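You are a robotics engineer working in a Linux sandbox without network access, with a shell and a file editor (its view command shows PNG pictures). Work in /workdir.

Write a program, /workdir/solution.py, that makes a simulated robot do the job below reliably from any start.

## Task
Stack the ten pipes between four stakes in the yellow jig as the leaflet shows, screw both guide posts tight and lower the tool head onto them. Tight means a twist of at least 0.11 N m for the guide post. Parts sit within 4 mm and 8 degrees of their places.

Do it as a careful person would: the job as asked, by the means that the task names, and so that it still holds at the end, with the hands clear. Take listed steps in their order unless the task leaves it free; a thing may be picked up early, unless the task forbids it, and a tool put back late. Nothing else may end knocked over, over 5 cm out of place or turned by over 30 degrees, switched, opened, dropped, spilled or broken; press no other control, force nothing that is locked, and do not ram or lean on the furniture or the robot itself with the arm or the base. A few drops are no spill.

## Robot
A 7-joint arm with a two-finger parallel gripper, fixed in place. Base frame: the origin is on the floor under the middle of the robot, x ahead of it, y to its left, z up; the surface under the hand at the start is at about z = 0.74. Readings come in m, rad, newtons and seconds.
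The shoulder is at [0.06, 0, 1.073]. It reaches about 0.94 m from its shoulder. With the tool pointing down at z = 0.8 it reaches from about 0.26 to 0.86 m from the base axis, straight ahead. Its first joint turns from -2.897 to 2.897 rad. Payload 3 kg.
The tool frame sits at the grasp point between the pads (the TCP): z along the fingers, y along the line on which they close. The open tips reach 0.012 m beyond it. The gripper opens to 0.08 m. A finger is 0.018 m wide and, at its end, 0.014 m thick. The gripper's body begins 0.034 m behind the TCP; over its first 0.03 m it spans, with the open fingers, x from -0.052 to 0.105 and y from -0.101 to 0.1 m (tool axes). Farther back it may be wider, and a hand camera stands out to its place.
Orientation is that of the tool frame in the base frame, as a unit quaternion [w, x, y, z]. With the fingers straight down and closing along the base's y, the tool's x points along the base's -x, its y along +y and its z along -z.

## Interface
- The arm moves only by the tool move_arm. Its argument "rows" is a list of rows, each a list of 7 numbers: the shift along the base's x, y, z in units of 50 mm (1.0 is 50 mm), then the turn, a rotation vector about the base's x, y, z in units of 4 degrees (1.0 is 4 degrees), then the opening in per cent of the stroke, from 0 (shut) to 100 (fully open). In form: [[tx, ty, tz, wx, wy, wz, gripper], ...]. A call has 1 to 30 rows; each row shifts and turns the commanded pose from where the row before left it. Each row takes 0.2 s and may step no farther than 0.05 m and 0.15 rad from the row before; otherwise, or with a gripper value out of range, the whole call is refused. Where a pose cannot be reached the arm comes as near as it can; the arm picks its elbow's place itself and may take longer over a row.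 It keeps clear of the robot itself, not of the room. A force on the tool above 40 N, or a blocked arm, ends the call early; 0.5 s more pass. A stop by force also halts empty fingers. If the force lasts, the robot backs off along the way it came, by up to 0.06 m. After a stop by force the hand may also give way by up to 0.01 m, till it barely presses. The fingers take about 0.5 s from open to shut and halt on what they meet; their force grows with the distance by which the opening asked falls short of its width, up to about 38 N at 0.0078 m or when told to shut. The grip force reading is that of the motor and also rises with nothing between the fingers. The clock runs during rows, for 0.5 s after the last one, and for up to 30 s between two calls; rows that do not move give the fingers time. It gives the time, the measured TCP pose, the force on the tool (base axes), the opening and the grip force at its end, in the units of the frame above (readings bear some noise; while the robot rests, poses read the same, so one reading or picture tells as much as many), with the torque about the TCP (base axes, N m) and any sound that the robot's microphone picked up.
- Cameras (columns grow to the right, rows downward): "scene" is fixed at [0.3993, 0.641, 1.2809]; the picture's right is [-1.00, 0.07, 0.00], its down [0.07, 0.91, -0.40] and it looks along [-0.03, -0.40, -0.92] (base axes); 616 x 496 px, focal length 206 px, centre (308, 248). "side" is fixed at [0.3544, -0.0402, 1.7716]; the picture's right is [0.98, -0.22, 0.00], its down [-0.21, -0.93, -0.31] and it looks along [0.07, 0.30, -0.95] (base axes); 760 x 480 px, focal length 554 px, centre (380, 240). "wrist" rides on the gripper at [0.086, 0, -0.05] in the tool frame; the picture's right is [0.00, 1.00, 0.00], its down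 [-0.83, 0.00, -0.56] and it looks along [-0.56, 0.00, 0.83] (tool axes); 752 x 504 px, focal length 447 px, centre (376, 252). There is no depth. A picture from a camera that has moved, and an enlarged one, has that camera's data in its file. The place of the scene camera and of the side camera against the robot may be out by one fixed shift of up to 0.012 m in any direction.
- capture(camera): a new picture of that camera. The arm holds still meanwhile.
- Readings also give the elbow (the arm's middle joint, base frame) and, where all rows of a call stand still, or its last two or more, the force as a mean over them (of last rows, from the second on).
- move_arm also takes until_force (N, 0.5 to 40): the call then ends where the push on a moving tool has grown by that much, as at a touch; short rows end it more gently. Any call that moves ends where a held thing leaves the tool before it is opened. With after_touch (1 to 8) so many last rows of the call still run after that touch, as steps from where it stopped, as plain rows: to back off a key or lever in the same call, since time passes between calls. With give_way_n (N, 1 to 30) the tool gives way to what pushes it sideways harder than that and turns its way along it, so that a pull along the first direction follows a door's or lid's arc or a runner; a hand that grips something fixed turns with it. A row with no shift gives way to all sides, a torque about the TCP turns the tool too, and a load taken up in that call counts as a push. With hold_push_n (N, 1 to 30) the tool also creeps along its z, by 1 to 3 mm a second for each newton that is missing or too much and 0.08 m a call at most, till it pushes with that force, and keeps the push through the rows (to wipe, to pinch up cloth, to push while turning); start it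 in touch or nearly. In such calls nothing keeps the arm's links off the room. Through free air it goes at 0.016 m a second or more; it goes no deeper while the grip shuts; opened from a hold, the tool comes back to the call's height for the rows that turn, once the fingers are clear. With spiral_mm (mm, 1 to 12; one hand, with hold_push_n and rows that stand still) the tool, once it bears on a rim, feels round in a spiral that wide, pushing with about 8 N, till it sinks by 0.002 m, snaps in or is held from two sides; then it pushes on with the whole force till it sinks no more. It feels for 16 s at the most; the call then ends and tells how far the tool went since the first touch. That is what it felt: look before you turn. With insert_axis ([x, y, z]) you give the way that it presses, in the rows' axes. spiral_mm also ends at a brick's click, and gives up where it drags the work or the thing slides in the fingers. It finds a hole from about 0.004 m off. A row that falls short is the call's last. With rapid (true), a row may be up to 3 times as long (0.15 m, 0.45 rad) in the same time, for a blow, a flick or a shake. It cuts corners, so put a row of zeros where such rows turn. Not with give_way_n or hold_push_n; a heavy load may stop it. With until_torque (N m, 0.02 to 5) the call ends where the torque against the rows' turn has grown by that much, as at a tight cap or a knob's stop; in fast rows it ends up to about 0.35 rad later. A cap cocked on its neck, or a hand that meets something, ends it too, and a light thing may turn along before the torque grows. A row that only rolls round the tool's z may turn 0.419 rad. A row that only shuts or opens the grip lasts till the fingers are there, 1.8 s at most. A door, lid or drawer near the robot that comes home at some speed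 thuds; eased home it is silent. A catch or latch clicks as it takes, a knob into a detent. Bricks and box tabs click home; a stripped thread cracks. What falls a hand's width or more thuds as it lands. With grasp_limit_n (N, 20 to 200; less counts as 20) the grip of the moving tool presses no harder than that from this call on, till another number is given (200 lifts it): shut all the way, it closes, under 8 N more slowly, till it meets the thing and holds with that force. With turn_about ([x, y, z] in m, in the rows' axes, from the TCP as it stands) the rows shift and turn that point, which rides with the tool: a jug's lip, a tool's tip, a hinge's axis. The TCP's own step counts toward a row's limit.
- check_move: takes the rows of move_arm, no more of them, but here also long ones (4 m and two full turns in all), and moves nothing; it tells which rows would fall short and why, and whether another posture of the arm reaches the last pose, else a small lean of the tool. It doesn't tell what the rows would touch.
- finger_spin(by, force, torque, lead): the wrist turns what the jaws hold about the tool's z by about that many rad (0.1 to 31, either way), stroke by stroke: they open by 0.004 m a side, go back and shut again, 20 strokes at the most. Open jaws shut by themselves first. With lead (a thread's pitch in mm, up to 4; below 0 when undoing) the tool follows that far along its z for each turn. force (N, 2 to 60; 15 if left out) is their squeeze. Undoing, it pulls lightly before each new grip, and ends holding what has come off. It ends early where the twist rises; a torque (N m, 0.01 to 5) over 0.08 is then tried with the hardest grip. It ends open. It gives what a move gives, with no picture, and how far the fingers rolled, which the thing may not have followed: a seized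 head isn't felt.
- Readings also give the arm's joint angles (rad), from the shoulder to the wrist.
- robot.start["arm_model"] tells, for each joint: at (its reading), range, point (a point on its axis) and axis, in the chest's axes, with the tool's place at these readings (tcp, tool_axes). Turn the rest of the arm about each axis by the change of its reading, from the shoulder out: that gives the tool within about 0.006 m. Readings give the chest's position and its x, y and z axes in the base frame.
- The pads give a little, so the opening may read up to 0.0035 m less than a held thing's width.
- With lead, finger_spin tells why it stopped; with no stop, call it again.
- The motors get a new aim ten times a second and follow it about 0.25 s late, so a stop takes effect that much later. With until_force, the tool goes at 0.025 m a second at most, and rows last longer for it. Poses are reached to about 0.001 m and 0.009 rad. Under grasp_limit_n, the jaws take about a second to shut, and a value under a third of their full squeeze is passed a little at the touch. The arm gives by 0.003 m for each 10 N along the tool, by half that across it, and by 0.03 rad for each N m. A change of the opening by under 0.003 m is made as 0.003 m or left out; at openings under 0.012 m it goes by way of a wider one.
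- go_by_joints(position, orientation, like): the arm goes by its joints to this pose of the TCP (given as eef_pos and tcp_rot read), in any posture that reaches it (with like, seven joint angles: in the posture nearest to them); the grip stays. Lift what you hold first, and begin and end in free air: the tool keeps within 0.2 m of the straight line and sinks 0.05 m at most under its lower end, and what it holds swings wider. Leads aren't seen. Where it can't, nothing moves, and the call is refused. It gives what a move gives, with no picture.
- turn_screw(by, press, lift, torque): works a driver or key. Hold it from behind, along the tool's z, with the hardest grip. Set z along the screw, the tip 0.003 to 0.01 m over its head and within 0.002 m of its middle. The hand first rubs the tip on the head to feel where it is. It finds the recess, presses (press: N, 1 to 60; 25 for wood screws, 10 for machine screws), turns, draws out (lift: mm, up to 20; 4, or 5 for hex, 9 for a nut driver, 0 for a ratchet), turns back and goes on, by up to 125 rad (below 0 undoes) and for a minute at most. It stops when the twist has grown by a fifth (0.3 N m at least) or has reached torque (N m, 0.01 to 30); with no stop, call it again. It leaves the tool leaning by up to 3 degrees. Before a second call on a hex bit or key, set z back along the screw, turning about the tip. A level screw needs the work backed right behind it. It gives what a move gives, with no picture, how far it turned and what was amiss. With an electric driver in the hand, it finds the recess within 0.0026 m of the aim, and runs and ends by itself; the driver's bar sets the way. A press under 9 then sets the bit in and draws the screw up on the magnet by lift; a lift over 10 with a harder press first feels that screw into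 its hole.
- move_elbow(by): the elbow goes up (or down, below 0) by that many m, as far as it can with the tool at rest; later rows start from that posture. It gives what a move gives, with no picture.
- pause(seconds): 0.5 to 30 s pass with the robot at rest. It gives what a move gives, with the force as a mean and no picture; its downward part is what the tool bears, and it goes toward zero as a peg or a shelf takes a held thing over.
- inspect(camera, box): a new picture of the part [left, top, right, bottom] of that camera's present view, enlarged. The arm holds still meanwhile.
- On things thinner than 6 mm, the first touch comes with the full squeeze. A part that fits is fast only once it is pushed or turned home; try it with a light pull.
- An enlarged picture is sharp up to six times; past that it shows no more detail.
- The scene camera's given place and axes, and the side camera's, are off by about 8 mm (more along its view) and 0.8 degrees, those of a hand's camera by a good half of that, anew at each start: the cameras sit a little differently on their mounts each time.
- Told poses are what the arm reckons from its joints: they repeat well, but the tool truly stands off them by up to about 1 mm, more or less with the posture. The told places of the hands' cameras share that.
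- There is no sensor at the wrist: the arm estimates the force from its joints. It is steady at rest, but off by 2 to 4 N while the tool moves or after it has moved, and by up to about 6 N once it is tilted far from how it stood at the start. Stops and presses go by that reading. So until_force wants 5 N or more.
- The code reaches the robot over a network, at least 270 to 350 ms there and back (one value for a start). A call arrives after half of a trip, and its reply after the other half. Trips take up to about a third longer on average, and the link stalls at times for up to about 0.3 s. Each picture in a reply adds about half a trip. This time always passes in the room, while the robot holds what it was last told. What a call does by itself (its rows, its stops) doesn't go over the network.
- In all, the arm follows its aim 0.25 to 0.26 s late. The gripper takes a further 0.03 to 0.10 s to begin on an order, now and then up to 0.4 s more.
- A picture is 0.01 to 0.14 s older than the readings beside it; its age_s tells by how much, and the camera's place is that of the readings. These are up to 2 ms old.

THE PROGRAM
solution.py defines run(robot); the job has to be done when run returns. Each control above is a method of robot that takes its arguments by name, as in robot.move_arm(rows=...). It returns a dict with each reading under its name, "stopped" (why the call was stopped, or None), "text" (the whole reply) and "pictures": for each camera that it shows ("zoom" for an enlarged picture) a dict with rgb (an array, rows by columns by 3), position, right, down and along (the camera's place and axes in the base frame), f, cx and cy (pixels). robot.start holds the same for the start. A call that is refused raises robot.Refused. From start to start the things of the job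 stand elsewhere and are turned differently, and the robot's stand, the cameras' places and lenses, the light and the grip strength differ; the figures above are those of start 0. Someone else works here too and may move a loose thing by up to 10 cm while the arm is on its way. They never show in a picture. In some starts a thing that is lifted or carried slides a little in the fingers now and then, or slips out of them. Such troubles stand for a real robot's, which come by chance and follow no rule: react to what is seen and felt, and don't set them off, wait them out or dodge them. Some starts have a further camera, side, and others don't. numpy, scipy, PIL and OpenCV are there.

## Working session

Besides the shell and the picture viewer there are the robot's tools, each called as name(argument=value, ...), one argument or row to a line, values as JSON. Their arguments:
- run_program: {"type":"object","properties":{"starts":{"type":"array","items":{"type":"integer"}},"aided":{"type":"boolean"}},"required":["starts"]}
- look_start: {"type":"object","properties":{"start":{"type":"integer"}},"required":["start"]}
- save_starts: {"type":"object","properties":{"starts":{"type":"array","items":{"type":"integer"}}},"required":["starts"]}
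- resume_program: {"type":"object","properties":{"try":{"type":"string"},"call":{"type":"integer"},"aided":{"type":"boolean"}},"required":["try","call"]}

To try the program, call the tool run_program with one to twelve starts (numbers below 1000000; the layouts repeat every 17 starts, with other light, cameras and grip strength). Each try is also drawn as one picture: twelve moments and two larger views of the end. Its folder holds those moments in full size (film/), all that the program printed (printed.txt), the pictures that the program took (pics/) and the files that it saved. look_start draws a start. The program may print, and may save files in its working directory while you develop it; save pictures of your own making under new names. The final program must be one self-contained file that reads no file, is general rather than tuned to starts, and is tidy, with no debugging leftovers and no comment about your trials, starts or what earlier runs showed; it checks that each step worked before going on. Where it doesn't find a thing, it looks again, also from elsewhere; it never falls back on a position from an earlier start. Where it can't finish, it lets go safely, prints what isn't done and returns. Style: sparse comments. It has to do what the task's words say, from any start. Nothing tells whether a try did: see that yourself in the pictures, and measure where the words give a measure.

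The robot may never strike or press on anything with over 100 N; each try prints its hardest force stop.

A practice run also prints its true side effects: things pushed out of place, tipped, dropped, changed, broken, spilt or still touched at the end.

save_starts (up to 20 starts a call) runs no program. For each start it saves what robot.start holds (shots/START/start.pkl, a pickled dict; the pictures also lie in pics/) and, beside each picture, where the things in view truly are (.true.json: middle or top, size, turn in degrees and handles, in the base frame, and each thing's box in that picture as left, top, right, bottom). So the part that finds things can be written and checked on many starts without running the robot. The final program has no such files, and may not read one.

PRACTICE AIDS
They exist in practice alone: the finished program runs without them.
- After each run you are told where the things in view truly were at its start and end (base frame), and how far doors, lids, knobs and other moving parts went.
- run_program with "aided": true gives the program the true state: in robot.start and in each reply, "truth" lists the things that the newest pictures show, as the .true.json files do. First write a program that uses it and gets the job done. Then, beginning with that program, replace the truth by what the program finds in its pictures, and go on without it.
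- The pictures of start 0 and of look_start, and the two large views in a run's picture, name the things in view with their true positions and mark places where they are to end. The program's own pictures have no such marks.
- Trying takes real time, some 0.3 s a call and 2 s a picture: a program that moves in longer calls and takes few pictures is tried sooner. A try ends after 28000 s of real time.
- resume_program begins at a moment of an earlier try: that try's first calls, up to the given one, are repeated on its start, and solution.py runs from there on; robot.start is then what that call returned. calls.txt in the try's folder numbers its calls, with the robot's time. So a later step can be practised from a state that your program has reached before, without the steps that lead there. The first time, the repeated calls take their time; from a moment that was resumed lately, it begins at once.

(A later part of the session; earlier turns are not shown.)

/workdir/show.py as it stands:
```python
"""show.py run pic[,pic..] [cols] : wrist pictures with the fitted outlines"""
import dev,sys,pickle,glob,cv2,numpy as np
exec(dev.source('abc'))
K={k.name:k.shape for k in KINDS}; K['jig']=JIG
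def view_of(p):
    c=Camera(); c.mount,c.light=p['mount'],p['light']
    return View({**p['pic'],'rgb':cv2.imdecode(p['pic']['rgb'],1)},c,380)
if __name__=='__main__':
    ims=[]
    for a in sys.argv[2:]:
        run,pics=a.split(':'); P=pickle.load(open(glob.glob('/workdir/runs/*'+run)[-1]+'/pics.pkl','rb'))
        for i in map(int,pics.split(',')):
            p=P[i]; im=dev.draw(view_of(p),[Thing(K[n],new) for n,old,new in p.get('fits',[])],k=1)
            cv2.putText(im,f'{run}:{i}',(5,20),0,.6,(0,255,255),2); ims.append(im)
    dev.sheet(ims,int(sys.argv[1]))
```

run_program(
  starts=[319,320,321,322,323,324,325,326,327,328,329,330],
  aided=true,
)

```text
start 319: the program ran to its end; ended at 965 s after 366 calls; force stops 0; side effects: none; picture: runs/017_start319/film.png
truly, at the start (base frame, m): short pipe middle [0.204, 0.556, 0.771], turned 45.0 degrees; short pipe middle [0.574, 0.185, 0.771], turned 45.0 degrees; short pipe middle [0.247, 0.603, 0.771], turned 45.0 degrees; short pipe middle [0.616, 0.234, 0.771], turned 45.0 degrees; short pipe middle [0.289, 0.652, 0.771], turned 45.0 degrees; short pipe middle [0.662, 0.279, 0.771], turned 45.0 degrees; short pipe middle [0.337, 0.694, 0.771], turned 45.0 degrees; short pipe middle [0.705, 0.326, 0.771], turned 45.0 degrees; short pipe middle [0.38, 0.742, 0.771], turned 45.0 degrees; short pipe middle [0.757, 0.365, 0.771], turned 45.0 degrees; blue stake middle [0.136, 0.688, 0.783], turned -45.0 degrees; blue stake middle [0.175, 0.727, 0.783], turned -45.0 degrees; blue stake middle [0.214, 0.765, 0.783], turned -45.0 degrees; blue stake middle [0.253, 0.804, 0.783], turned -45.0 degrees; red tool head middle [0.384, 0.321, 0.783], turned -47.0 degrees; guide post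 middle [0.728, 0.148, 0.854], turned -45.0 degrees
truly, at the end (base frame, m): short pipe middle [0.49, 0.448, 0.79], turned -45.0 degrees; short pipe middle [0.52, 0.423, 0.791], turned -45.0 degrees; short pipe middle [0.435, 0.503, 0.791], turned -45.0 degrees; short pipe middle [0.463, 0.476, 0.79], turned -45.0 degrees; short pipe middle [0.478, 0.464, 0.818], turned -45.0 degrees; short pipe middle [0.505, 0.436, 0.818], turned -45.0 degrees; short pipe middle [0.49, 0.449, 0.845], turned -45.0 degrees; short pipe middle [0.449, 0.489, 0.818], turned -45.0 degrees; short pipe middle [0.477, 0.463, 0.873], turned -45.0 degrees; short pipe middle [0.463, 0.476, 0.845], turned 135.0 degrees; blue stake middle [0.568, 0.436, 0.789], turned -90.0 degrees; blue stake middle [0.45, 0.554, 0.789], turned -60.0 degrees; blue stake middle [0.504, 0.372, 0.789], turned -75.0 degrees; blue stake middle [0.387, 0.49, 0.789], turned -30.0 degrees; red tool head middle [0.388, 0.372, 0.783], turned -43.0 degrees; guide post middle [0.39, 0.551, 0.862], turned 0.0 degrees
["Looking again: a tool head isn't where it should be.", 'Stopping: no tool head can be brought to its place.', 'Not done: place 1 x tool head', '10 pipe 2.6 4 stake 0.8 1 head 202.0 1 post 1.0'] [1.7 0.6 1. ]

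start 320: the program ran to its end; ended at 874 s after 344 calls; force stops 0; side effects: none; picture: runs/017_start320/film.png
truly, at the start (base frame, m): short pipe middle [0.274, 0.485, 0.771], turned 45.0 degrees; short pipe middle [0.645, 0.114, 0.771], turned 45.0 degrees; short pipe middle [0.318, 0.532, 0.771], turned 45.0 degrees; short pipe middle [0.687, 0.163, 0.771], turned 45.0 degrees; short pipe middle [0.36, 0.581, 0.771], turned 45.0 degrees; short pipe middle [0.732, 0.208, 0.771], turned 45.0 degrees; short pipe middle [0.407, 0.624, 0.771], turned 45.0 degrees; short pipe middle [0.775, 0.255, 0.771], turned 45.0 degrees; short pipe middle [0.45, 0.671, 0.771], turned 45.0 degrees; short pipe middle [0.827, 0.294, 0.771], turned 45.0 degrees; blue stake middle [0.207, 0.617, 0.783], turned -45.0 degrees; blue stake middle [0.246, 0.656, 0.783], turned -45.0 degrees; blue stake middle [0.285, 0.695, 0.783], turned -45.0 degrees; blue stake middle [0.324, 0.734, 0.783], turned -45.0 degrees; red tool head middle [0.46, 0.273, 0.783], turned -51.0 degrees; guide post middle [0.799, 0.078, 0.854], turned -45.0 degrees
truly, at the end (base frame, m): short pipe middle [0.588, 0.35, 0.79], turned -45.0 degrees; short pipe middle [0.562, 0.379, 0.79], turned -45.0 degrees; short pipe middle [0.535, 0.406, 0.79], turned -45.0 degrees; short pipe middle [0.507, 0.433, 0.791], turned -45.0 degrees; short pipe middle [0.576, 0.365, 0.818], turned -45.0 degrees; short pipe middle [0.548, 0.392, 0.818], turned -45.0 degrees; short pipe middle [0.521, 0.42, 0.818], turned -45.0 degrees; short pipe middle [0.562, 0.379, 0.845], turned -45.0 degrees; short pipe middle [0.535, 0.406, 0.845], turned -45.0 degrees; short pipe middle [0.548, 0.392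, 0.873], turned 135.0 degrees; blue stake middle [0.639, 0.366, 0.789], turned -92.0 degrees; blue stake middle [0.521, 0.483, 0.789], turned -77.0 degrees; blue stake middle [0.575, 0.302, 0.789], turned -91.0 degrees; blue stake middle [0.458, 0.419, 0.789], turned -56.0 degrees; red tool head middle [0.548, 0.392, 0.94], turned -45.0 degrees; guide post middle [0.46, 0.48, 0.862], turned 0.0 degrees
['Done: the stack is built, the posts are tight, the head is on.', '10 pipe 1.9 4 stake 0.8 1 head 0.7 1 post 0.5'] [1.3 0.8 0.9]

start 321: the program ran to its end; ended at 898 s after 357 calls; force stops 0; side effects: none; picture: runs/017_start321/film.png
truly, at the start (base frame, m): short pipe middle [0.168, 0.52, 0.771], turned 45.0 degrees; short pipe middle [0.539, 0.15, 0.771], turned 45.0 degrees; short pipe middle [0.212, 0.568, 0.771], turned 45.0 degrees; short pipe middle [0.58, 0.199, 0.771], turned 45.0 degrees; short pipe middle [0.254, 0.616, 0.771], turned 45.0 degrees; short pipe middle [0.626, 0.243, 0.771], turned 45.0 degrees; short pipe middle [0.301, 0.659, 0.771], turned 45.0 degrees; short pipe middle [0.669, 0.291, 0.771], turned 45.0 degrees; short pipe middle [0.344, 0.707, 0.771], turned 45.0 degrees; short pipe middle [0.721, 0.329, 0.771], turned 45.0 degrees; blue stake middle [0.101, 0.652, 0.783], turned -45.0 degrees; blue stake middle [0.14, 0.691, 0.783], turned -45.0 degrees; blue stake middle [0.179, 0.73, 0.783], turned -45.0 degrees; blue stake middle [0.218, 0.769, 0.783], turned -45.0 degrees; red tool head middle [0.354, 0.284, 0.783], turned -48.0 degrees; guide post middle [0.693, 0.113, 0.854], turned -45.0 degrees
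truly, at the end (base frame, m): short pipe middle [0.455, 0.413, 0.79], turned -45.0 degrees; short pipe middle [0.483, 0.386, 0.791], turned -45.0 degrees; short pipe middle [0.4, 0.468, 0.791], turned -45.0 degrees; short pipe middle [0.427, 0.44, 0.79], turned -45.0 degrees; short pipe middle [0.442, 0.427, 0.818], turned -45.0 degrees; short pipe middle [0.469, 0.4, 0.818], turned -45.0 degrees; short pipe middle [0.455, 0.413, 0.845], turned -45.0 degrees; short pipe middle [0.414, 0.455, 0.818], turned -45.0 degrees; short pipe middle [0.442, 0.427, 0.873], turned -45.0 degrees; short pipe middle [0.428, 0.441, 0.845], turned 135.0 degrees; blue stake middle [0.533, 0.401, 0.789], turned -90.0 degrees; blue stake middle [0.415, 0.518, 0.789], turned -74.0 degrees; blue stake middle [0.469, 0.337, 0.789], turned -76.0 degrees; blue stake middle [0.352, 0.454, 0.789], turned -45.0 degrees; red tool head middle [0.442, 0.428, 0.94], turned -45.0 degrees; guide post middle [0.354, 0.515, 0.862], turned 2.0 degrees
['Done: the stack is built, the posts are tight, the head is on.', '10 pipe 1.9 4 stake 0.8 1 head 0.3 1 post 0.5'] [1.8 0.9 1.2]

start 322: the program ran to its end; ended at 848 s after 342 calls; force stops 0; side effects: none; picture: runs/017_start322/film.png
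truly, at the start (base frame, m): short pipe middle [0.204, 0.485, 0.771], turned 45.0 degrees; short pipe middle [0.574, 0.114, 0.771], turned 45.0 degrees; short pipe middle [0.247, 0.532, 0.771], turned 45.0 degrees; short pipe middle [0.616, 0.163, 0.771], turned 45.0 degrees; short pipe middle [0.289, 0.581, 0.771], turned 45.0 degrees; short pipe middle [0.662, 0.208, 0.771], turned 45.0 degrees; short pipe middle [0.337, 0.624, 0.771], turned 45.0 degrees; short pipe middle [0.705, 0.256, 0.771], turned 45.0 degrees; short pipe middle [0.379, 0.671, 0.771], turned 45.0 degrees; short pipe middle [0.757, 0.294, 0.771], turned 45.0 degrees; blue stake middle [0.136, 0.617, 0.783], turned -45.0 degrees; blue stake middle [0.175, 0.656, 0.783], turned -45.0 degrees; blue stake middle [0.214, 0.695, 0.783], turned -45.0 degrees; blue stake middle [0.253, 0.734, 0.783], turned -45.0 degrees; red tool head middle [0.404, 0.312, 0.783], turned 144.0 degrees; guide post middle [0.728, 0.078, 0.854], turned -45.0 degrees
truly, at the end (base frame, m): short pipe middle [0.519, 0.352, 0.79], turned -45.0 degrees; short pipe middle [0.492, 0.38, 0.79], turned -45.0 degrees; short pipe middle [0.464, 0.407, 0.79], turned -45.0 degrees; short pipe middle [0.436, 0.434, 0.79], turned -45.0 degrees; short pipe middle [0.504, 0.364, 0.818], turned -45.0 degrees; short pipe middle [0.477, 0.392, 0.818], turned -45.0 degrees; short pipe middle [0.451, 0.421, 0.818], turned -45.0 degrees; short pipe middle [0.492, 0.379, 0.845], turned -45.0 degrees; short pipe middle [0.464, 0.407, 0.845], turned -45.0 degrees; short pipe middle [0.478, 0.393, 0.872], turned 135.0 degrees; blue stake middle [0.568, 0.365, 0.789], turned -105.0 degrees; blue stake middle [0.45, 0.483, 0.789],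 turned -76.0 degrees; blue stake middle [0.504, 0.302, 0.789], turned -93.0 degrees; blue stake middle [0.387, 0.419, 0.789], turned -76.0 degrees; red tool head middle [0.477, 0.392, 0.939], turned 135.0 degrees; guide post middle [0.39, 0.48, 0.862], turned 15.0 degrees
['Done: the stack is built, the posts are tight, the head is on.', '10 pipe 1.7 4 stake 0.9 1 head 1.2 1 post 0.8'] [1.1 0.8 0.9]

start 323: the program ran to its end; ended at 1291 s after 442 calls; force stops 0; side effects: none; picture: runs/017_start323/film.png
truly, at the start (base frame, m): short pipe middle [0.204, 0.414, 0.771], turned 45.0 degrees; short pipe middle [0.574, 0.044, 0.771], turned 45.0 degrees; short pipe middle [0.247, 0.462, 0.771], turned 45.0 degrees; short pipe middle [0.616, 0.093, 0.771], turned 45.0 degrees; short pipe middle [0.289, 0.51, 0.771], turned 45.0 degrees; short pipe middle [0.662, 0.137, 0.771], turned 45.0 degrees; short pipe middle [0.337, 0.553, 0.771], turned 45.0 degrees; short pipe middle [0.705, 0.185, 0.771], turned 45.0 degrees; short pipe middle [0.379, 0.601, 0.771], turned 45.0 degrees; short pipe middle [0.757, 0.223, 0.771], turned 45.0 degrees; blue stake middle [0.136, 0.546, 0.783], turned -45.0 degrees; blue stake middle [0.175, 0.585, 0.783], turned -45.0 degrees; blue stake middle [0.214, 0.624, 0.783], turned -45.0 degrees; blue stake middle [0.253, 0.663, 0.783], turned -45.0 degrees; red tool head middle [0.371, 0.22, 0.783], turned -44.0 degrees; guide post middle [0.728, 0.007, 0.854], turned -45.0 degrees
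truly, at the end (base frame, m): short pipe middle [0.492, 0.309, 0.79], turned -45.0 degrees; short pipe middle [0.464, 0.336, 0.79], turned -45.0 degrees; short pipe middle [0.504, 0.294, 0.818], turned -45.0 degrees; short pipe middle [0.478, 0.322, 0.818], turned -45.0 degrees; short pipe middle [0.491, 0.308, 0.845], turned -45.0 degrees; short pipe middle [0.451, 0.35, 0.818], turned -45.0 degrees; short pipe middle [0.518, 0.28, 0.79], turned -45.0 degrees; short pipe middle [0.464, 0.335, 0.845], turned -45.0 degrees; short pipe middle [0.437, 0.363, 0.79], turned -45.0 degrees; short pipe middle [0.477, 0.322, 0.872], turned 135.0 degrees; blue stake middle [0.568, 0.295, 0.789], turned -91.0 degrees; blue stake middle [0.291, 0.597, 0.746], turned -45.0 degrees; blue stake middle [0.451, 0.412, 0.789], turned -75.0 degrees; blue stake middle [0.504, 0.231, 0.789], turned -91.0 degrees; red tool head middle [0.371, 0.22, 0.783], turned -44.0 degrees; guide post middle [0.728, 0.007, 0.854], turned -45.0 degrees
['LOST stake at [-294.   16.  156.]', 'Looking again: stopped in row 9: the held thing left the tool; the com', "Looking again: the stake doesn't go into its place.", 'Stopping: no stake can be brought to its place.', 'Not done: place 1 x stake, place 1 x tool head, place 2 x guide post, ', '10 pipe 1.7 4 stake 247.6 1 head 215.0 1 post 279.8'] [1.8 1.  1.3]

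start 324: the program ran to its end; ended at 840 s after 340 calls; force stops 0; side effects: none; picture: runs/017_start324/film.png
truly, at the start (base frame, m): short pipe middle [0.274, 0.485, 0.771], turned 45.0 degrees; short pipe middle [0.645, 0.114, 0.771], turned 45.0 degrees; short pipe middle [0.318, 0.532, 0.771], turned 45.0 degrees; short pipe middle [0.687, 0.163, 0.771], turned 45.0 degrees; short pipe middle [0.36, 0.581, 0.771], turned 45.0 degrees; short pipe middle [0.732, 0.208, 0.771], turned 45.0 degrees; short pipe middle [0.407, 0.624, 0.771], turned 45.0 degrees; short pipe middle [0.775, 0.255, 0.771], turned 45.0 degrees; short pipe middle [0.45, 0.671, 0.771], turned 45.0 degrees; short pipe middle [0.827, 0.294, 0.771], turned 45.0 degrees; blue stake middle [0.207, 0.617, 0.783], turned -45.0 degrees; blue stake middle [0.246, 0.656, 0.783], turned -45.0 degrees; blue stake middle [0.285, 0.695, 0.783], turned -45.0 degrees; blue stake middle [0.324, 0.734, 0.783], turned -45.0 degrees; red tool head middle [0.455, 0.294, 0.783], turned -49.0 degrees; guide post middle [0.799, 0.078, 0.854], turned -45.0 degrees
truly, at the end (base frame, m): short pipe middle [0.589, 0.351, 0.79], turned -45.0 degrees; short pipe middle [0.562, 0.378, 0.79], turned -45.0 degrees; short pipe middle [0.534, 0.406, 0.79], turned -45.0 degrees; short pipe middle [0.507, 0.433, 0.79], turned -45.0 degrees; short pipe middle [0.575, 0.364, 0.818], turned -45.0 degrees; short pipe middle [0.548, 0.392, 0.818], turned -45.0 degrees; short pipe middle [0.521, 0.42, 0.818], turned -45.0 degrees; short pipe middle [0.562, 0.378, 0.845], turned -45.0 degrees; short pipe middle [0.534, 0.405, 0.845], turned -45.0 degrees; short pipe middle [0.548, 0.392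, 0.872], turned 135.0 degrees; blue stake middle [0.638, 0.365, 0.789], turned -90.0 degrees; blue stake middle [0.521, 0.483, 0.789], turned -75.0 degrees; blue stake middle [0.575, 0.302, 0.789], turned -91.0 degrees; blue stake middle [0.458, 0.419, 0.789], turned -76.0 degrees; red tool head middle [0.548, 0.392, 0.939], turned -45.0 degrees; guide post middle [0.46, 0.48, 0.862], turned 0.0 degrees
['Done: the stack is built, the posts are tight, the head is on.', '10 pipe 1.4 4 stake 0.9 1 head 1.2 1 post 0.5'] [1.4 0.6 0.8]

start 325: the program ran to its end; ended at 957 s after 389 calls; force stops 1, the hardest at 40 N; side effects: none; picture: runs/017_start325/film.png
truly, at the start (base frame, m): short pipe middle [0.133, 0.485, 0.771], turned 45.0 degrees; short pipe middle [0.504, 0.114, 0.771], turned 45.0 degrees; short pipe middle [0.176, 0.532, 0.771], turned 45.0 degrees; short pipe middle [0.545, 0.163, 0.771], turned 45.0 degrees; short pipe middle [0.218, 0.581, 0.771], turned 45.0 degrees; short pipe middle [0.591, 0.208, 0.771], turned 45.0 degrees; short pipe middle [0.266, 0.624, 0.771], turned 45.0 degrees; short pipe middle [0.634, 0.256, 0.771], turned 45.0 degrees; short pipe middle [0.309, 0.671, 0.771], turned 45.0 degrees; short pipe middle [0.686, 0.294, 0.771], turned 45.0 degrees; blue stake middle [0.065, 0.617, 0.783], turned -45.0 degrees; blue stake middle [0.104, 0.656, 0.783], turned -45.0 degrees; blue stake middle [0.143, 0.695, 0.783], turned -45.0 degrees; blue stake middle [0.182, 0.734, 0.783], turned -45.0 degrees; red tool head middle [0.276, 0.296, 0.783], turned -50.0 degrees; guide post middle [0.658, 0.078, 0.854], turned -45.0 degrees
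truly, at the end (base frame, m): short pipe middle [0.448, 0.351, 0.79], turned -45.0 degrees; short pipe middle [0.42, 0.378, 0.79], turned -45.0 degrees; short pipe middle [0.393, 0.407, 0.79], turned -45.0 degrees; short pipe middle [0.365, 0.433, 0.791], turned -45.0 degrees; short pipe middle [0.435, 0.365, 0.818], turned -45.0 degrees; short pipe middle [0.407, 0.393, 0.818], turned -45.0 degrees; short pipe middle [0.38, 0.421, 0.818], turned -45.0 degrees; short pipe middle [0.42, 0.378, 0.845], turned -45.0 degrees; short pipe middle [0.393, 0.406, 0.845], turned -45.0 degrees; short pipe middle [0.407, 0.393, 0.873], turned 135.0 degrees; blue stake middle [0.497, 0.366, 0.789], turned -90.0 degrees; blue stake middle [0.38, 0.483, 0.789], turned -75.0 degrees; blue stake middle [0.434, 0.302, 0.789], turned -90.0 degrees; blue stake middle [0.316, 0.42, 0.789], turned -61.0 degrees; red tool head middle [0.406, 0.392, 0.939], turned -45.0 degrees; guide post middle [0.494, 0.305, 0.862], turned 4.0 degrees
['LOST guide post at [266.  18. 335.]', 'Looking again: stopped in row 14: the held thing left the tool; the co', 'Done: the stack is built, the posts are tight, the head is on.', '10 pipe 1.5 4 stake 0.7 1 head 1.5 1 post 0.7'] [1.7 1.1 1.2]

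start 326: the program ran to its end; ended at 857 s after 340 calls; force stops 0; side effects: none; picture: runs/017_start326/film.png
truly, at the start (base frame, m): short pipe middle [0.274, 0.485, 0.771], turned 45.0 degrees; short pipe middle [0.645, 0.114, 0.771], turned 45.0 degrees; short pipe middle [0.318, 0.532, 0.771], turned 45.0 degrees; short pipe middle [0.687, 0.163, 0.771], turned 45.0 degrees; short pipe middle [0.36, 0.581, 0.771], turned 45.0 degrees; short pipe middle [0.732, 0.208, 0.771], turned 45.0 degrees; short pipe middle [0.407, 0.624, 0.771], turned 45.0 degrees; short pipe middle [0.775, 0.255, 0.771], turned 45.0 degrees; short pipe middle [0.45, 0.671, 0.771], turned 45.0 degrees; short pipe middle [0.827, 0.294, 0.771], turned 45.0 degrees; blue stake middle [0.207, 0.617, 0.783], turned -45.0 degrees; blue stake middle [0.246, 0.656, 0.783], turned -45.0 degrees; blue stake middle [0.285, 0.695, 0.783], turned -45.0 degrees; blue stake middle [0.324, 0.734, 0.783], turned -45.0 degrees; red tool head middle [0.447, 0.276, 0.783], turned -40.0 degrees; guide post middle [0.799, 0.078, 0.854], turned -45.0 degrees
truly, at the end (base frame, m): short pipe middle [0.589, 0.351, 0.79], turned -45.0 degrees; short pipe middle [0.562, 0.379, 0.79], turned -45.0 degrees; short pipe middle [0.534, 0.406, 0.79], turned -45.0 degrees; short pipe middle [0.506, 0.432, 0.79], turned -45.0 degrees; short pipe middle [0.576, 0.365, 0.818], turned -45.0 degrees; short pipe middle [0.548, 0.392, 0.818], turned -45.0 degrees; short pipe middle [0.52, 0.419, 0.818], turned -45.0 degrees; short pipe middle [0.562, 0.379, 0.845], turned -45.0 degrees; short pipe middle [0.535, 0.406, 0.845], turned -45.0 degrees; short pipe middle [0.548, 0.392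, 0.872], turned 135.0 degrees; blue stake middle [0.639, 0.365, 0.789], turned -90.0 degrees; blue stake middle [0.521, 0.483, 0.789], turned -76.0 degrees; blue stake middle [0.575, 0.302, 0.789], turned -90.0 degrees; blue stake middle [0.458, 0.419, 0.789], turned -75.0 degrees; red tool head middle [0.549, 0.393, 0.94], turned -45.0 degrees; guide post middle [0.46, 0.48, 0.862], turned 0.0 degrees
['Done: the stack is built, the posts are tight, the head is on.', '10 pipe 1.9 4 stake 0.9 1 head 1.1 1 post 0.5'] [1.4 0.7 0.8]

start 327: the program ran to its end; ended at 919 s after 365 calls; force stops 0; side effects: none; picture: runs/017_start327/film.png
truly, at the start (base frame, m): short pipe middle [0.239, 0.45, 0.771], turned 45.0 degrees; short pipe middle [0.61, 0.079, 0.771], turned 45.0 degrees; short pipe middle [0.282, 0.497, 0.771], turned 45.0 degrees; short pipe middle [0.651, 0.128, 0.771], turned 45.0 degrees; short pipe middle [0.324, 0.546, 0.771], turned 45.0 degrees; short pipe middle [0.697, 0.173, 0.771], turned 45.0 degrees; short pipe middle [0.372, 0.588, 0.771], turned 45.0 degrees; short pipe middle [0.74, 0.22, 0.771], turned 45.0 degrees; short pipe middle [0.415, 0.636, 0.771], turned 45.0 degrees; short pipe middle [0.792, 0.259, 0.771], turned 45.0 degrees; blue stake middle [0.171, 0.582, 0.783], turned -45.0 degrees; blue stake middle [0.21, 0.62, 0.783], turned -45.0 degrees; blue stake middle [0.249, 0.659, 0.783], turned -45.0 degrees; blue stake middle [0.288, 0.698, 0.783], turned -45.0 degrees; red tool head middle [0.386, 0.279, 0.783], turned -45.0 degrees; guide post middle [0.764, 0.042, 0.854], turned -45.0 degrees
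truly, at the end (base frame, m): short pipe middle [0.554, 0.316, 0.791], turned -45.0 degrees; short pipe middle [0.527, 0.344, 0.79], turned -45.0 degrees; short pipe middle [0.5, 0.371, 0.79], turned -45.0 degrees; short pipe middle [0.472, 0.398, 0.791], turned -45.0 degrees; short pipe middle [0.541, 0.33, 0.818], turned -45.0 degrees; short pipe middle [0.513, 0.358, 0.818], turned -45.0 degrees; short pipe middle [0.485, 0.384, 0.818], turned -45.0 degrees; short pipe middle [0.527, 0.344, 0.845], turned -45.0 degrees; short pipe middle [0.5, 0.371, 0.845], turned -45.0 degrees; short pipe middle [0.513, 0.357, 0.872], turned 135.0 degrees; blue stake middle [0.603, 0.33, 0.789], turned -92.0 degrees; blue stake middle [0.486, 0.448, 0.789], turned -76.0 degrees; blue stake middle [0.539, 0.267, 0.789], turned -91.0 degrees; blue stake middle [0.422, 0.384, 0.789], turned -77.0 degrees; red tool head middle [0.512, 0.357, 0.94], turned -45.0 degrees; guide post middle [0.425, 0.445, 0.862], turned 0.0 degrees
['push True 1.0', "Looking again: a tool head isn't where it should be.", 'Done: the stack is built, the posts are tight, the head is on.', '10 pipe 1.4 4 stake 1.2 1 head 1.0 1 post 0.7'] [1.4 0.6 0.8]

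start 328: the program ran to its end; ended at 841 s after 340 calls; force stops 0; side effects: none; picture: runs/017_start328/film.png
truly, at the start (base frame, m): short pipe middle [0.239, 0.52, 0.771], turned 45.0 degrees; short pipe middle [0.61, 0.15, 0.771], turned 45.0 degrees; short pipe middle [0.282, 0.568, 0.771], turned 45.0 degrees; short pipe middle [0.651, 0.199, 0.771], turned 45.0 degrees; short pipe middle [0.324, 0.616, 0.771], turned 45.0 degrees; short pipe middle [0.697, 0.243, 0.771], turned 45.0 degrees; short pipe middle [0.372, 0.659, 0.771], turned 45.0 degrees; short pipe middle [0.74, 0.291, 0.771], turned 45.0 degrees; short pipe middle [0.415, 0.707, 0.771], turned 45.0 degrees; short pipe middle [0.792, 0.329, 0.771], turned 45.0 degrees; blue stake middle [0.172, 0.652, 0.783], turned -45.0 degrees; blue stake middle [0.211, 0.691, 0.783], turned -45.0 degrees; blue stake middle [0.249, 0.73, 0.783], turned -45.0 degrees; blue stake middle [0.288, 0.769, 0.783], turned -45.0 degrees; red tool head middle [0.412, 0.288, 0.783], turned -23.0 degrees; guide post middle [0.764, 0.113, 0.854], turned -45.0 degrees
truly, at the end (base frame, m): short pipe middle [0.526, 0.414, 0.79], turned -45.0 degrees; short pipe middle [0.554, 0.387, 0.791], turned -45.0 degrees; short pipe middle [0.472, 0.469, 0.79], turned -45.0 degrees; short pipe middle [0.499, 0.442, 0.791], turned -45.0 degrees; short pipe middle [0.513, 0.428, 0.818], turned -45.0 degrees; short pipe middle [0.541, 0.401, 0.818], turned -45.0 degrees; short pipe middle [0.527, 0.414, 0.845], turned -45.0 degrees; short pipe middle [0.485, 0.455, 0.818], turned -45.0 degrees; short pipe middle [0.513, 0.428, 0.873], turned -45.0 degrees; short pipe middle [0.499, 0.442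, 0.845], turned 135.0 degrees; blue stake middle [0.603, 0.401, 0.789], turned -90.0 degrees; blue stake middle [0.486, 0.518, 0.789], turned -76.0 degrees; blue stake middle [0.54, 0.337, 0.789], turned -90.0 degrees; blue stake middle [0.422, 0.455, 0.789], turned -45.0 degrees; red tool head middle [0.513, 0.428, 0.939], turned -45.0 degrees; guide post middle [0.425, 0.515, 0.862], turned 0.0 degrees
['Done: the stack is built, the posts are tight, the head is on.', '10 pipe 1.2 4 stake 0.7 1 head 1.1 1 post 0.5'] [1.  0.7 0.8]

start 329: the program ran to its end; ended at 875 s after 341 calls; force stops 0; side effects: none; picture: runs/017_start329/film.png
truly, at the start (base frame, m): short pipe middle [0.204, 0.485, 0.771], turned 45.0 degrees; short pipe middle [0.574, 0.114, 0.771], turned 45.0 degrees; short pipe middle [0.247, 0.532, 0.771], turned 45.0 degrees; short pipe middle [0.616, 0.163, 0.771], turned 45.0 degrees; short pipe middle [0.289, 0.581, 0.771], turned 45.0 degrees; short pipe middle [0.662, 0.208, 0.771], turned 45.0 degrees; short pipe middle [0.337, 0.624, 0.771], turned 45.0 degrees; short pipe middle [0.705, 0.256, 0.771], turned 45.0 degrees; short pipe middle [0.379, 0.671, 0.771], turned 45.0 degrees; short pipe middle [0.757, 0.294, 0.771], turned 45.0 degrees; blue stake middle [0.136, 0.617, 0.783], turned -45.0 degrees; blue stake middle [0.175, 0.656, 0.783], turned -45.0 degrees; blue stake middle [0.214, 0.695, 0.783], turned -45.0 degrees; blue stake middle [0.253, 0.734, 0.783], turned -45.0 degrees; red tool head middle [0.395, 0.301, 0.783], turned -48.0 degrees; guide post middle [0.728, 0.078, 0.854], turned -45.0 degrees
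truly, at the end (base frame, m): short pipe middle [0.49, 0.378, 0.79], turned -45.0 degrees; short pipe middle [0.518, 0.351, 0.79], turned -45.0 degrees; short pipe middle [0.435, 0.433, 0.79], turned -45.0 degrees; short pipe middle [0.462, 0.405, 0.79], turned -45.0 degrees; short pipe middle [0.477, 0.392, 0.818], turned -45.0 degrees; short pipe middle [0.505, 0.365, 0.818], turned -45.0 degrees; short pipe middle [0.491, 0.379, 0.845], turned -45.0 degrees; short pipe middle [0.449, 0.419, 0.818], turned -45.0 degrees; short pipe middle [0.478, 0.393, 0.873], turned -45.0 degrees; short pipe middle [0.464, 0.406, 0.845], turned 135.0 degrees; blue stake middle [0.568, 0.365, 0.789], turned -94.0 degrees; blue stake middle [0.451, 0.483, 0.789], turned -75.0 degrees; blue stake middle [0.504, 0.302, 0.789], turned -90.0 degrees; blue stake middle [0.387, 0.419, 0.789], turned -76.0 degrees; red tool head middle [0.477, 0.392, 0.94], turned -45.0 degrees; guide post middle [0.39, 0.48, 0.862], turned 15.0 degrees
['Done: the stack is built, the posts are tight, the head is on.', '10 pipe 1.9 4 stake 0.9 1 head 0.7 1 post 0.8'] [1.6 0.8 1.1]

start 330: the program ran to its end; ended at 825 s after 340 calls; force stops 0; side effects: none; picture: runs/017_start330/film.png
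truly, at the start (base frame, m): short pipe middle [0.239, 0.52, 0.771], turned 45.0 degrees; short pipe middle [0.61, 0.15, 0.771], turned 45.0 degrees; short pipe middle [0.282, 0.568, 0.771], turned 45.0 degrees; short pipe middle [0.651, 0.199, 0.771], turned 45.0 degrees; short pipe middle [0.324, 0.616, 0.771], turned 45.0 degrees; short pipe middle [0.697, 0.243, 0.771], turned 45.0 degrees; short pipe middle [0.372, 0.659, 0.771], turned 45.0 degrees; short pipe middle [0.74, 0.291, 0.771], turned 45.0 degrees; short pipe middle [0.415, 0.707, 0.771], turned 45.0 degrees; short pipe middle [0.792, 0.329, 0.771], turned 45.0 degrees; blue stake middle [0.172, 0.652, 0.783], turned -45.0 degrees; blue stake middle [0.211, 0.691, 0.783], turned -45.0 degrees; blue stake middle [0.249, 0.73, 0.783], turned -45.0 degrees; blue stake middle [0.288, 0.769, 0.783], turned -45.0 degrees; red tool head middle [0.428, 0.324, 0.783], turned -41.0 degrees; guide post middle [0.764, 0.113, 0.854], turned -45.0 degrees
truly, at the end (base frame, m): short pipe middle [0.526, 0.414, 0.79], turned -45.0 degrees; short pipe middle [0.554, 0.387, 0.79], turned -45.0 degrees; short pipe middle [0.472, 0.469, 0.79], turned -45.0 degrees; short pipe middle [0.499, 0.441, 0.79], turned -45.0 degrees; short pipe middle [0.513, 0.427, 0.818], turned -45.0 degrees; short pipe middle [0.54, 0.4, 0.818], turned -45.0 degrees; short pipe middle [0.526, 0.413, 0.845], turned -45.0 degrees; short pipe middle [0.485, 0.455, 0.818], turned -45.0 degrees; short pipe middle [0.513, 0.427, 0.872], turned -45.0 degrees; short pipe middle [0.499, 0.441, 0.845], turned 135.0 degrees; blue stake middle [0.603, 0.401, 0.789], turned -90.0 degrees; blue stake middle [0.486, 0.518, 0.789], turned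 -75.0 degrees; blue stake middle [0.539, 0.337, 0.789], turned -91.0 degrees; blue stake middle [0.422, 0.454, 0.789], turned -15.0 degrees; red tool head middle [0.513, 0.428, 0.939], turned -45.0 degrees; guide post middle [0.425, 0.515, 0.862], turned 1.0 degrees
['Done: the stack is built, the posts are tight, the head is on.', '10 pipe 1.2 4 stake 0.9 1 head 1.1 1 post 0.5'] [1.  0.8 0.9]
```

```bash
cd /workdir; grep -B4 -A30 "isn't where" runs/017_start319/log.txt | grep -v "align pipe\|align stake" | cut -c1-200 | head -30; echo; grep -B3 -A400 "left the tool" runs/017_start323/log.txt | grep -v "align pipe\|align stake [2-9]\|mouth\|inhand pipe" | cut -c1-200 | head -90
```

```text
 919.6    finger_spin {'by': 1, 'force': 30, 'torque': 0.21, 'lead': 1.5} z 0.9294 F [-0.4, -1.5, -0.2] Tz 0.02 w 0.0257 the twist at the wrist rose to the torque asked for ['fingers rolled: 0.384', '
 924.6    align guide post 1 pic 80 0.35 moved [ 0.6 -0.4 -2.8] turn 0.1 err [248.9  -0.6  -1.3]
 924.6 PLAN tool head 1 0 t 0.0 [  35. -168.   70.] tilt 1 yaw -0 span 0.367 -> [  0.   0. 228.] tilt 0 yaw -2 span 0.544 g [0. 0. 6.]
 929.8    align tool head 1 pic 81 0.14 moved [ 0.7 -0.4  0. ] turn 0.4 err [ 36.7 -40.4  -0.7]
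 929.8 PRINT Looking again: a tool head isn't where it should be.
 934.3    move_arm {'until_force': 15} z 0.9397 F [-0.5, -1.1, -0.4] Tz -0.11 w 0.0797  
 951.5 search tool head 1 of 1 views 3 pic 84 t 5.3 [0.35, 0.25, 0.31, 0.0, 0.21, 0.23, 0.0, 0.0, 0.17, 0.0] [  -0. -125.   62.] [0.01, 0.99, 0.1]
 951.5 PLAN tool head 1 0 t 0.1 none
 951.5 PLAN tool head 1 0 t 0.1 none
 951.5 PLAN tool head 1 38 t 0.3 none
 951.5 PRINT Stopping: no tool head can be brought to its place.
 964.0 PRINT Not done: place 1 x tool head
 964.0 FRAME [0.4771, 0.4623, 0.7401]
 964.0 END short pipe [ 0.2 -1.2  0. ] -45.0 75
 964.0 END short pipe [0.4 2.4 1. ] -45.0 6
 964.0 END short pipe [-0.2 -1.2  1. ] -45.0 7
 964.0 END short pipe [ 0.  -0.5  0. ] -45.0 87
 964.0 END short pipe [-0.2  1.7  0.4] -45.0 73
 964.0 END short pipe [-0.   1.   0.4] -45.0 7
 964.0 END short pipe [-0.5 -0.5 -0.2] -45.0 7
 964.0 END short pipe [ 0.3 -1.2  0.4] -45.0 70
 964.0 END short pipe [-0.2  0.3  0.2] -45.0 26
 964.0 END short pipe [ 0.  -0.5 -0.2] 135.0 36
 964.0 END blue stake [0.2 0.5 0. ] -90.0 0
 964.0 END blue stake [-0.7  0.5  0. ] -60.0 0
 964.0 END blue stake [ 0.2 -0.   0. ] -75.0 0
 964.0 END blue stake [0.  0.7 0. ] -30.0 0
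 964.0 END red tool head [   1.2 -127.  -157. ] -43.0 0
 964.0 END guide post [0. 1. 0.] 0.0 0

 134.6    move_arm {'until_force': 7.5} z 0.8058 F [-0.8, 0.9, 0.2] Tz 0.05 w 0.0243  
 134.6    feel short 0.6
 135.9    grip 0.0112 42.6 [0.91, 0.62, 0.46, 2.02, -0.47, 0.6, -0.4]
 140.1    move_arm {} z 0.8958 F [-1.1, 0.0, -1.4] Tz -0.08 w 0.0 stopped in row 9: the held thing left the tool ['heard: thud']
 140.1 PRINT Looking again: stopped in row 9: the held thing left the tool; the commanded pose is now the measured one.
 144.3    move_arm {'until_force': 15} z 0.9454 F [1.0, 0.6, -1.5] Tz 0.08 w 0.008  
 160.2    align tool head 2 pic 17 0.50 moved [-0.4 -0.8 -0.1] turn 0.7 err [-0.9 -1.5 -1. ]
 160.2 search stake 0 of 1 views 3 pic 17 t 2.9 [0.17, 0.19, 0.05, 0.05, 0.27, 0.19, 0.18, 0.0, 0.08, 0.03]
 176.8    align tool head 5 pic 20 0.56 moved [0.5 0.6 0.3] turn 0.5 err [-0.4 -0.8 -0.8]
 176.8 search stake 0 of 1 views 6 pic 20 t 4.8 [0.19, 0.07, 0.19, 0.0, 0.15, 0.21, 0.04, 0.12, 0.11, 0.05]
 199.1    go_by_joints {'position': [0.1369, 0.5069, 1.1489], 'orientation': [-0.016, 0.034, 0.999, 0.001], 'like': [1.4202378977029981, 0.0, 0.0, 2.1, 0.0, 1.1, 1.4882797041854818]} z 1.1489 F [-0.4,
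 199.1    align tool head 4 pic 23 0.57 moved [ 0.4  0.  -0.3] turn 0.2 err [-0.  -0.7 -1.1]
 199.1 search stake 1 of 1 views 6 pic 23 t 1.1 [0.35] [-326.   62.    5.] [-0.02, 1.0, -0.05]
 199.1 PLAN stake 1 0 t 0.0 [-399.   26.   66.] tilt 0 yaw 44 span 0.557 -> [-83.  45.  73.] tilt 0 yaw 43 span 0.483 g [ 0.   0.  23.5]
 211.8    align stake 1 pic 24 0.47 moved [-0.9 -1.8  0. ] turn 0.0 err [-0.1 -0.8 -0.1]
 216.9    move_arm {'until_force': 7.5} z 0.8069 F [-0.2, 0.5, 1.8] Tz 0.08 w 0.024  
 216.9    feel short 1.1
 218.2    grip 0.0112 43.1 [1.26, 0.66, 0.07, 1.85, -0.09, 0.63, -0.7]
 224.5    inhand stake pic 25 0.30 n 1 w 0.0106 moved [-0.7 -1.1 -0.1] turn 0.5 err [-0.2 -1.4 21.1]
 224.5    align jig/other 1 pic 25 0.43 moved [-0.8 -1.3  0. ] turn 0.0 
 227.8    move_arm {'until_force': 7.5} z 0.8348 F [0.3, 0.6, 1.1] Tz 0.01 w 0.0106 stopped in row 1: TOUCH 
 227.8    feel short 26.5
 245.2    move_arm {'hold_push_n': 9, 'spiral_mm': 4, 'insert_axis': [0, 0, -1]} z 0.8326 F [-5.6, -0.1, 7.3] Tz -0.04 w 0.0106  ['the tool went since the first touch: [0.0016, 0.0002, -0.0021]']
 247.5    inhand stake pic 26 0.31 n 1 w 0.0106 moved [ 2.7 -3.3 -0.1] turn 0.3 err [ 2.8 -4.3 19.3]
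 247.5    align jig/other 1 pic 26 0.42 moved [-0.7 -1.2  0. ] turn 0.0 
 250.6    move_arm {'until_force': 7.5} z 0.8384 F [-1.0, -1.6, 0.2] Tz 0.0 w 0.0106 stopped in row 1: TOUCH 
 250.6    feel short 30.0
 258.1    move_arm {'hold_push_n': 9, 'spiral_mm': 8, 'insert_axis': [0, 0, -1]} z 0.8325 F [-1.1, -0.2, 1.7] Tz 0.04 w 0.0106 stopped in row 5: it sank and bears again, or is held from two sides ['th
 259.3 PRINT Looking again: the stake doesn't go into its place.
 265.2    inhand stake pic 27 0.36 n 1 w 0.0106 moved [10.7 -3.2 -0.2] turn 1.7 err [13.4 -4.6 18.2]
 268.2    move_arm {'until_force': 7.5} z 0.8356 F [-1.8, 0.2, 1.2] Tz -0.06 w 0.0109 stopped in row 1: TOUCH 
 268.2    feel short 32.6
 282.8    move_arm {'hold_push_n': 9, 'spiral_mm': 4, 'insert_axis': [0, 0, -1]} z 0.8271 F [-0.6, -0.3, 0.4] Tz 0.05 w 0.0109 stopped in row 5: it sank and bears again, or is held from two sides ['th
 283.8    inhand stake pic 28 0.32 n 1 w 0.0109 moved [ 0.4 -0.7 -0.1] turn 0.7 err [12.7 -4.7 17.5]
 286.8    move_arm {'until_force': 7.5} z 0.8348 F [-3.2, 0.2, 1.3] Tz -0.05 w 0.0109 stopped in row 1: TOUCH 
 286.8    feel short 31.6
 304.3    move_arm {'hold_push_n': 9, 'spiral_mm': 8, 'insert_axis': [0, 0, -1]} z 0.8318 F [2.0, -7.6, 7.0] Tz -0.01 w 0.0106  ['the tool went since the first touch: [-0.0021, -0.0044, -0.0033]']
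 308.3    move_arm {'until_force': 7.5} z 0.8357 F [-1.4, 0.9, 0.4] Tz 0.14 w 0.0106 stopped in row 2: TOUCH 
 308.3    feel short 75.7
 312.5    move_arm {'until_force': 15} z 0.8849 F [0.3, 0.5, -2.1] Tz -0.03 w 0.0186  
 327.9 search stake 0 of 1 views 3 pic 31 t 3.0 [0.19, 0.25, 0.24, 0.25, 0.2, 0.19, 0.25, 0.25, 0.25, 0.24]
 344.5 search stake 0 of 1 views 6 pic 34 t 5.6 [0.29, 0.28, 0.28, 0.29, 0.29, 0.29, 0.29, 0.28, 0.28, 0.28]
 364.6 search stake 0 of 1 views 6 pic 37 t 5.9 [0.2, 0.22, 0.24, 0.26, 0.21, 0.28, 0.26, 0.22, 0.26, 0.22]
 390.6    go_by_joints {'position': [0.4778, 0.1993, 1.1491], 'orientation': [0.011, 0.828, -0.56, 0.016], 'like': [0.4450972199766462, 0.0, 0.0, 2.1, 0.0, 1.1, -1.5071718891348884]} z 1.1489 F [1.1, 
 390.6    align tool head 3 pic 40 0.59 moved [-0.4 -0.2 -0.4] turn 0.1 err [-0.4 -0.8 -1.5]
 390.6 search stake 0 of 1 views 6 pic 40 t 4.6 [0.14, 0.14, 0.14, 0.14, 0.14, 0.15, 0.15, 0.14, 0.15, 0.15]
 410.3    align tool head 4 pic 43 0.56 moved [ 0.1  0.1 -0.3] turn 0.1 err [-0.4 -0.7 -1.9]
 410.3    align guide post 2 pic 43 0.42 moved [ 0.5  0.4 -0.1] turn 0.1 err [ 1.6 89.2 -1.1]
 410.3    align guide post 3 pic 43 0.40 moved [ 0.5  0.4 -0.1] turn 0.2 err [ 1.  -0.8 -1. ]
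 410.3 search stake 0 of 1 views 6 pic 43 t 0.7 
 425.7    align guide post 5 pic 46 0.43 moved [ 0.1  1.  -0.6] turn 0.1 err [ 1.8 90.2 -1.7]
 425.7    align guide post 6 pic 46 0.40 moved [ 0.2  0.6 -0.3] turn 0.1 err [ 1.1 -0.2 -1.3]
 425.7 search stake 0 of 1 views 6 pic 46 t 0.7 
 443.6    align tool head 2 pic 49 0.49 moved [-0.7 -0.7  0.4] turn 0.2 err [-1.1 -1.4 -1.5]
 443.6    align guide post 3 pic 49 0.43 moved [ 0.   0.3 -0.2] turn 0.0 err [ 1.8 90.6 -1.9]
 443.6    align guide post 3 pic 49 0.40 moved [-0.1  0.6 -0.2] turn 0.1 err [ 1.1  0.4 -1.5]
 443.6 search stake 0 of 1 views 6 pic 49 t 0.7 
 459.6    align tool head 2 pic 52 0.49 moved [-0.  -0.   0.1] turn 0.0 err [-1.1 -1.5 -1.4]
 459.6    align guide post 3 pic 52 0.42 moved [-1.3 -1.3  1. ] turn 0.1 err [ 0.6 89.3 -0.9]
 459.6 search stake 0 of 1 views 6 pic 52 t 0.7 
 469.8    go_by_joints {'position': [0.4099, 0.5452, 1.149], 'orientation': [0.007, 0.94, -0.34, 0.017], 'like': [1.0002193806723048, 0.0, 0.0, 2.1, 0.0, 1.1, -1.4472500671995987]} z 1.1491 F [0.2, 1.
 480.5    align guide post 3 pic 55 0.42 moved [-0.  -0.   0.1] turn 0.0 err [ 0.5 89.2 -0.8]
 480.5 search stake 1 of 1 views 6 pic 55 t 3.9 [0.31, 0.33, 0.0, 0.2, 0.23, 0.18, 0.0, 0.17, 0.24, 0.0] [-414.   29.   42.] [-0.0, -0.0, 1.0]
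 480.5 PLAN stake 1 0 t 0.0 [-414.   29.   66.] tilt 0 yaw 43 span 0.569 -> [-83.  45.  73.] tilt 0 yaw 43 span 0.483 g [ 0.   0.  23.5]
 496.0    align stake 1 pic 56 0.42 moved [-1.2 -1.8  0. ] turn 0.0 err [ -7.7   0.8 -11.9]
 501.0    move_arm {'until_force': 7.5} z 0.8055 F [-1.0, 0.8, 0.6] Tz 0.17 w 0.0237  
 501.0    feel short 0.3
 502.2    grip 0.0112 43.1 [1.19, 0.7, 0.17, 1.79, -0.18, 0.67, -0.63]
 508.4    inhand stake pic 57 0.50 n 1 w 0.0112 moved [ 3.8 -5.7 -0. ] turn 0.4 err [ -1.3  -0.3 -11.3]
 508.4    align jig/other 1 pic 57 0.44 moved [-0.9 -1.4  0. ] turn 0.0 
 512.0    move_arm {'until_force': 7.5} z 0.8223 F [-0.2, 0.7, 2.4] Tz 0.02 w 0.0112 stopped in row 2: TOUCH 
 512.0    feel short 14.7
 521.8    move_arm {'hold_push_n': 9, 'spiral_mm': 4, 'insert_axis': [0, 0, -1]} z 0.8138 F [-1.8, 0.3, -0.6] Tz 0.09 w 0.0112 stopped in row 5: it sank and bears again, or is held from two sides ['th
 526.5    align stake 1 pic 58 0.40 moved [-1.  -1.1 -0.5] turn 0.1 err [-1.2 -0.6 -0.5]
 526.5 PLAN stake 1 0 t 0.0 [-401.   80.   66.] tilt 1 yaw 46 span 0.605 -> [ 83. -45.  73.] tilt 0 yaw 47 span 0.416 g [ 0.   0.  23.5]
 531.8    align stake 1 pic 59 0.51 moved [-0.4 -1.8  0. ] turn 0.0 err [-0.3 -0.9 -0.2]
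 536.8    move_arm {'until_force': 7.5} z 0.8055 F [-0.7, 0.8, 1.2] Tz 0.15 w 0.0243  
 536.8    feel short 1.1
 538.0    grip 0.0112 43.2 [1.14, 0.78, 0.17, 1.62, -0.21, 0.74, -0.68]
 546.3    inhand stake pic 60 0.37 n 1 w 0.0112 moved [-0.8 -0.5 -0.3] turn 0.8 err [-0.2 -0.1 -0.6]
 546.3    align jig/other 1 pic 60 0.54 moved [-0.2 -0.   0. ] turn 0.0 
 550.4    move_arm {'until_force': 7.5} z 0.8118 F [0.2, 1.5, 1.0] Tz 0.11 w 0.0112 stopped in row 2: TOUCH 
 550.4    feel short 4.4
 555.1    align stake 1 pic 61 0.45 moved [-0.6 -0.3  0.3] turn 0.0 err [-0.9 -0.5  0.3]
 555.1 PLAN pipe 22 0 t 0.2 [-260.   62.   34.] tilt 0 yaw 72 span 0.537 -> [-426. -156.   21.] tilt 7 yaw 45 span 0.426 g [-4.5  0.  -4. ]
 567.3    move_arm {'until_force': 7.5} z 0.7743 F [-0.8, -0.2, 0.1] Tz 0.11 w 0.0454  
 567.3    feel short 0.2
 569.0    grip 0.033 43.2 [0.92, 0.68, 0.18, 1.92, -0.22, 0.55, -1.1]
 578.3    move_arm {'until_force': 7.5} z 0.7595 F [0.2, -0.2, -2.3] Tz 0.06 w 0.033 stopped in row 1: TOUCH 
 578.3    feel short 2.5
```

```bash
cd /workdir; grep -E "PLAN|PRINT" runs/017_start323/log.txt | tail -n +8 | cut -c1-170 | awk '{k=$3 $NF; if (k!=p) print; p=k}' | tail -22; python show.py 3 017_start323:25,26,23 017_start319:82,83,84
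```

```text
 732.4 PLAN pipe 1 0 t 0.0 [-426. -156.   19.] tilt 7 yaw 46 span 0.426 -> [58. -4. 54.] tilt 0 yaw 13 span 0.451 g [-4.5  0.  -4. ]
 788.3 PLAN stake 1 0 t 4.2 none
 788.3 PLAN pipe 1 0 t 0.0 [-254. -131.   34.] tilt 7 yaw 64 span 0.342 -> [ 7. -4. 62.] tilt 0 yaw 8 span 0.441 g [-4.5  0.  -4. ]
 835.4 PLAN stake 1 0 t 3.6 none
 835.4 PLAN pipe 1 0 t 0.0 [ 269. -127.   36.] tilt 7 yaw 130 span 0.421 -> [-31.  -4.  62.] tilt 0 yaw 4 span 0.437 g [-4.5  0.  -4. ]
 880.9 PLAN stake 1 0 t 3.9 none
 880.9 PLAN pipe 1 0 t 0.0 [ 483. -119.   20.] tilt 0 yaw 54 span 0.602 -> [-60.  -4.  63.] tilt 27 yaw 0 span 0.446 g [-4.5  0.  -4. ]
 935.1 PLAN stake 1 0 t 4.7 none
 935.1 PLAN pipe 1 0 t 0.0 [-257.  -66.   34.] tilt 0 yaw 67 span 0.418 -> [39. -4. 82.] tilt 0 yaw 11 span 0.443 g [-4.5  0.  -4. ]
 984.8 PLAN stake 1 0 t 5.6 none
 984.8 PLAN pipe 1 0 t 0.1 [264. -63.  35.] tilt 7 yaw 125 span 0.468 -> [-12.  -4.  87.] tilt 0 yaw 6 span 0.435 g [-4.5  0.  -4. ]
1038.3 PLAN stake 1 0 t 5.7 none
1038.3 PLAN pipe 1 0 t 0.0 [266.   1.  35.] tilt 7 yaw 122 span 0.521 -> [-51.  -4.  87.] tilt 0 yaw 1 span 0.433 g [-4.5  0.  -4. ]
1091.2 PLAN stake 1 0 t 5.9 none
1091.2 PLAN pipe 1 0 t 0.0 [-502.    2.   21.] tilt 7 yaw -40 span 0.590 -> [ 19.  -4. 110.] tilt 0 yaw 9 span 0.438 g [-4.5  0.  -4. ]
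1146.9 PLAN stake 1 0 t 6.0 none
1146.9 PLAN pipe 1 0 t 0.0 [262.  65.  35.] tilt 7 yaw 119 span 0.572 -> [-31.  -4. 115.] tilt 0 yaw 4 span 0.432 g [-4.5  0.  -4. ]
1200.7 PLAN stake 1 0 t 5.9 none
1200.7 PLAN pipe 1 0 t 0.1 [263. 127.  35.] tilt 22 yaw -63 span 0.592 -> [ -0.  -4. 137.] tilt 0 yaw 7 span 0.435 g [-4.5  0.  -4. ]
1256.7 PLAN stake 1 0 t 6.6 none
1256.7 PRINT Stopping: no stake can be brought to its place.
1290.2 PRINT Not done: place 1 x stake, place 1 x tool head, place 2 x guide post, tighten 2 x guide post
```

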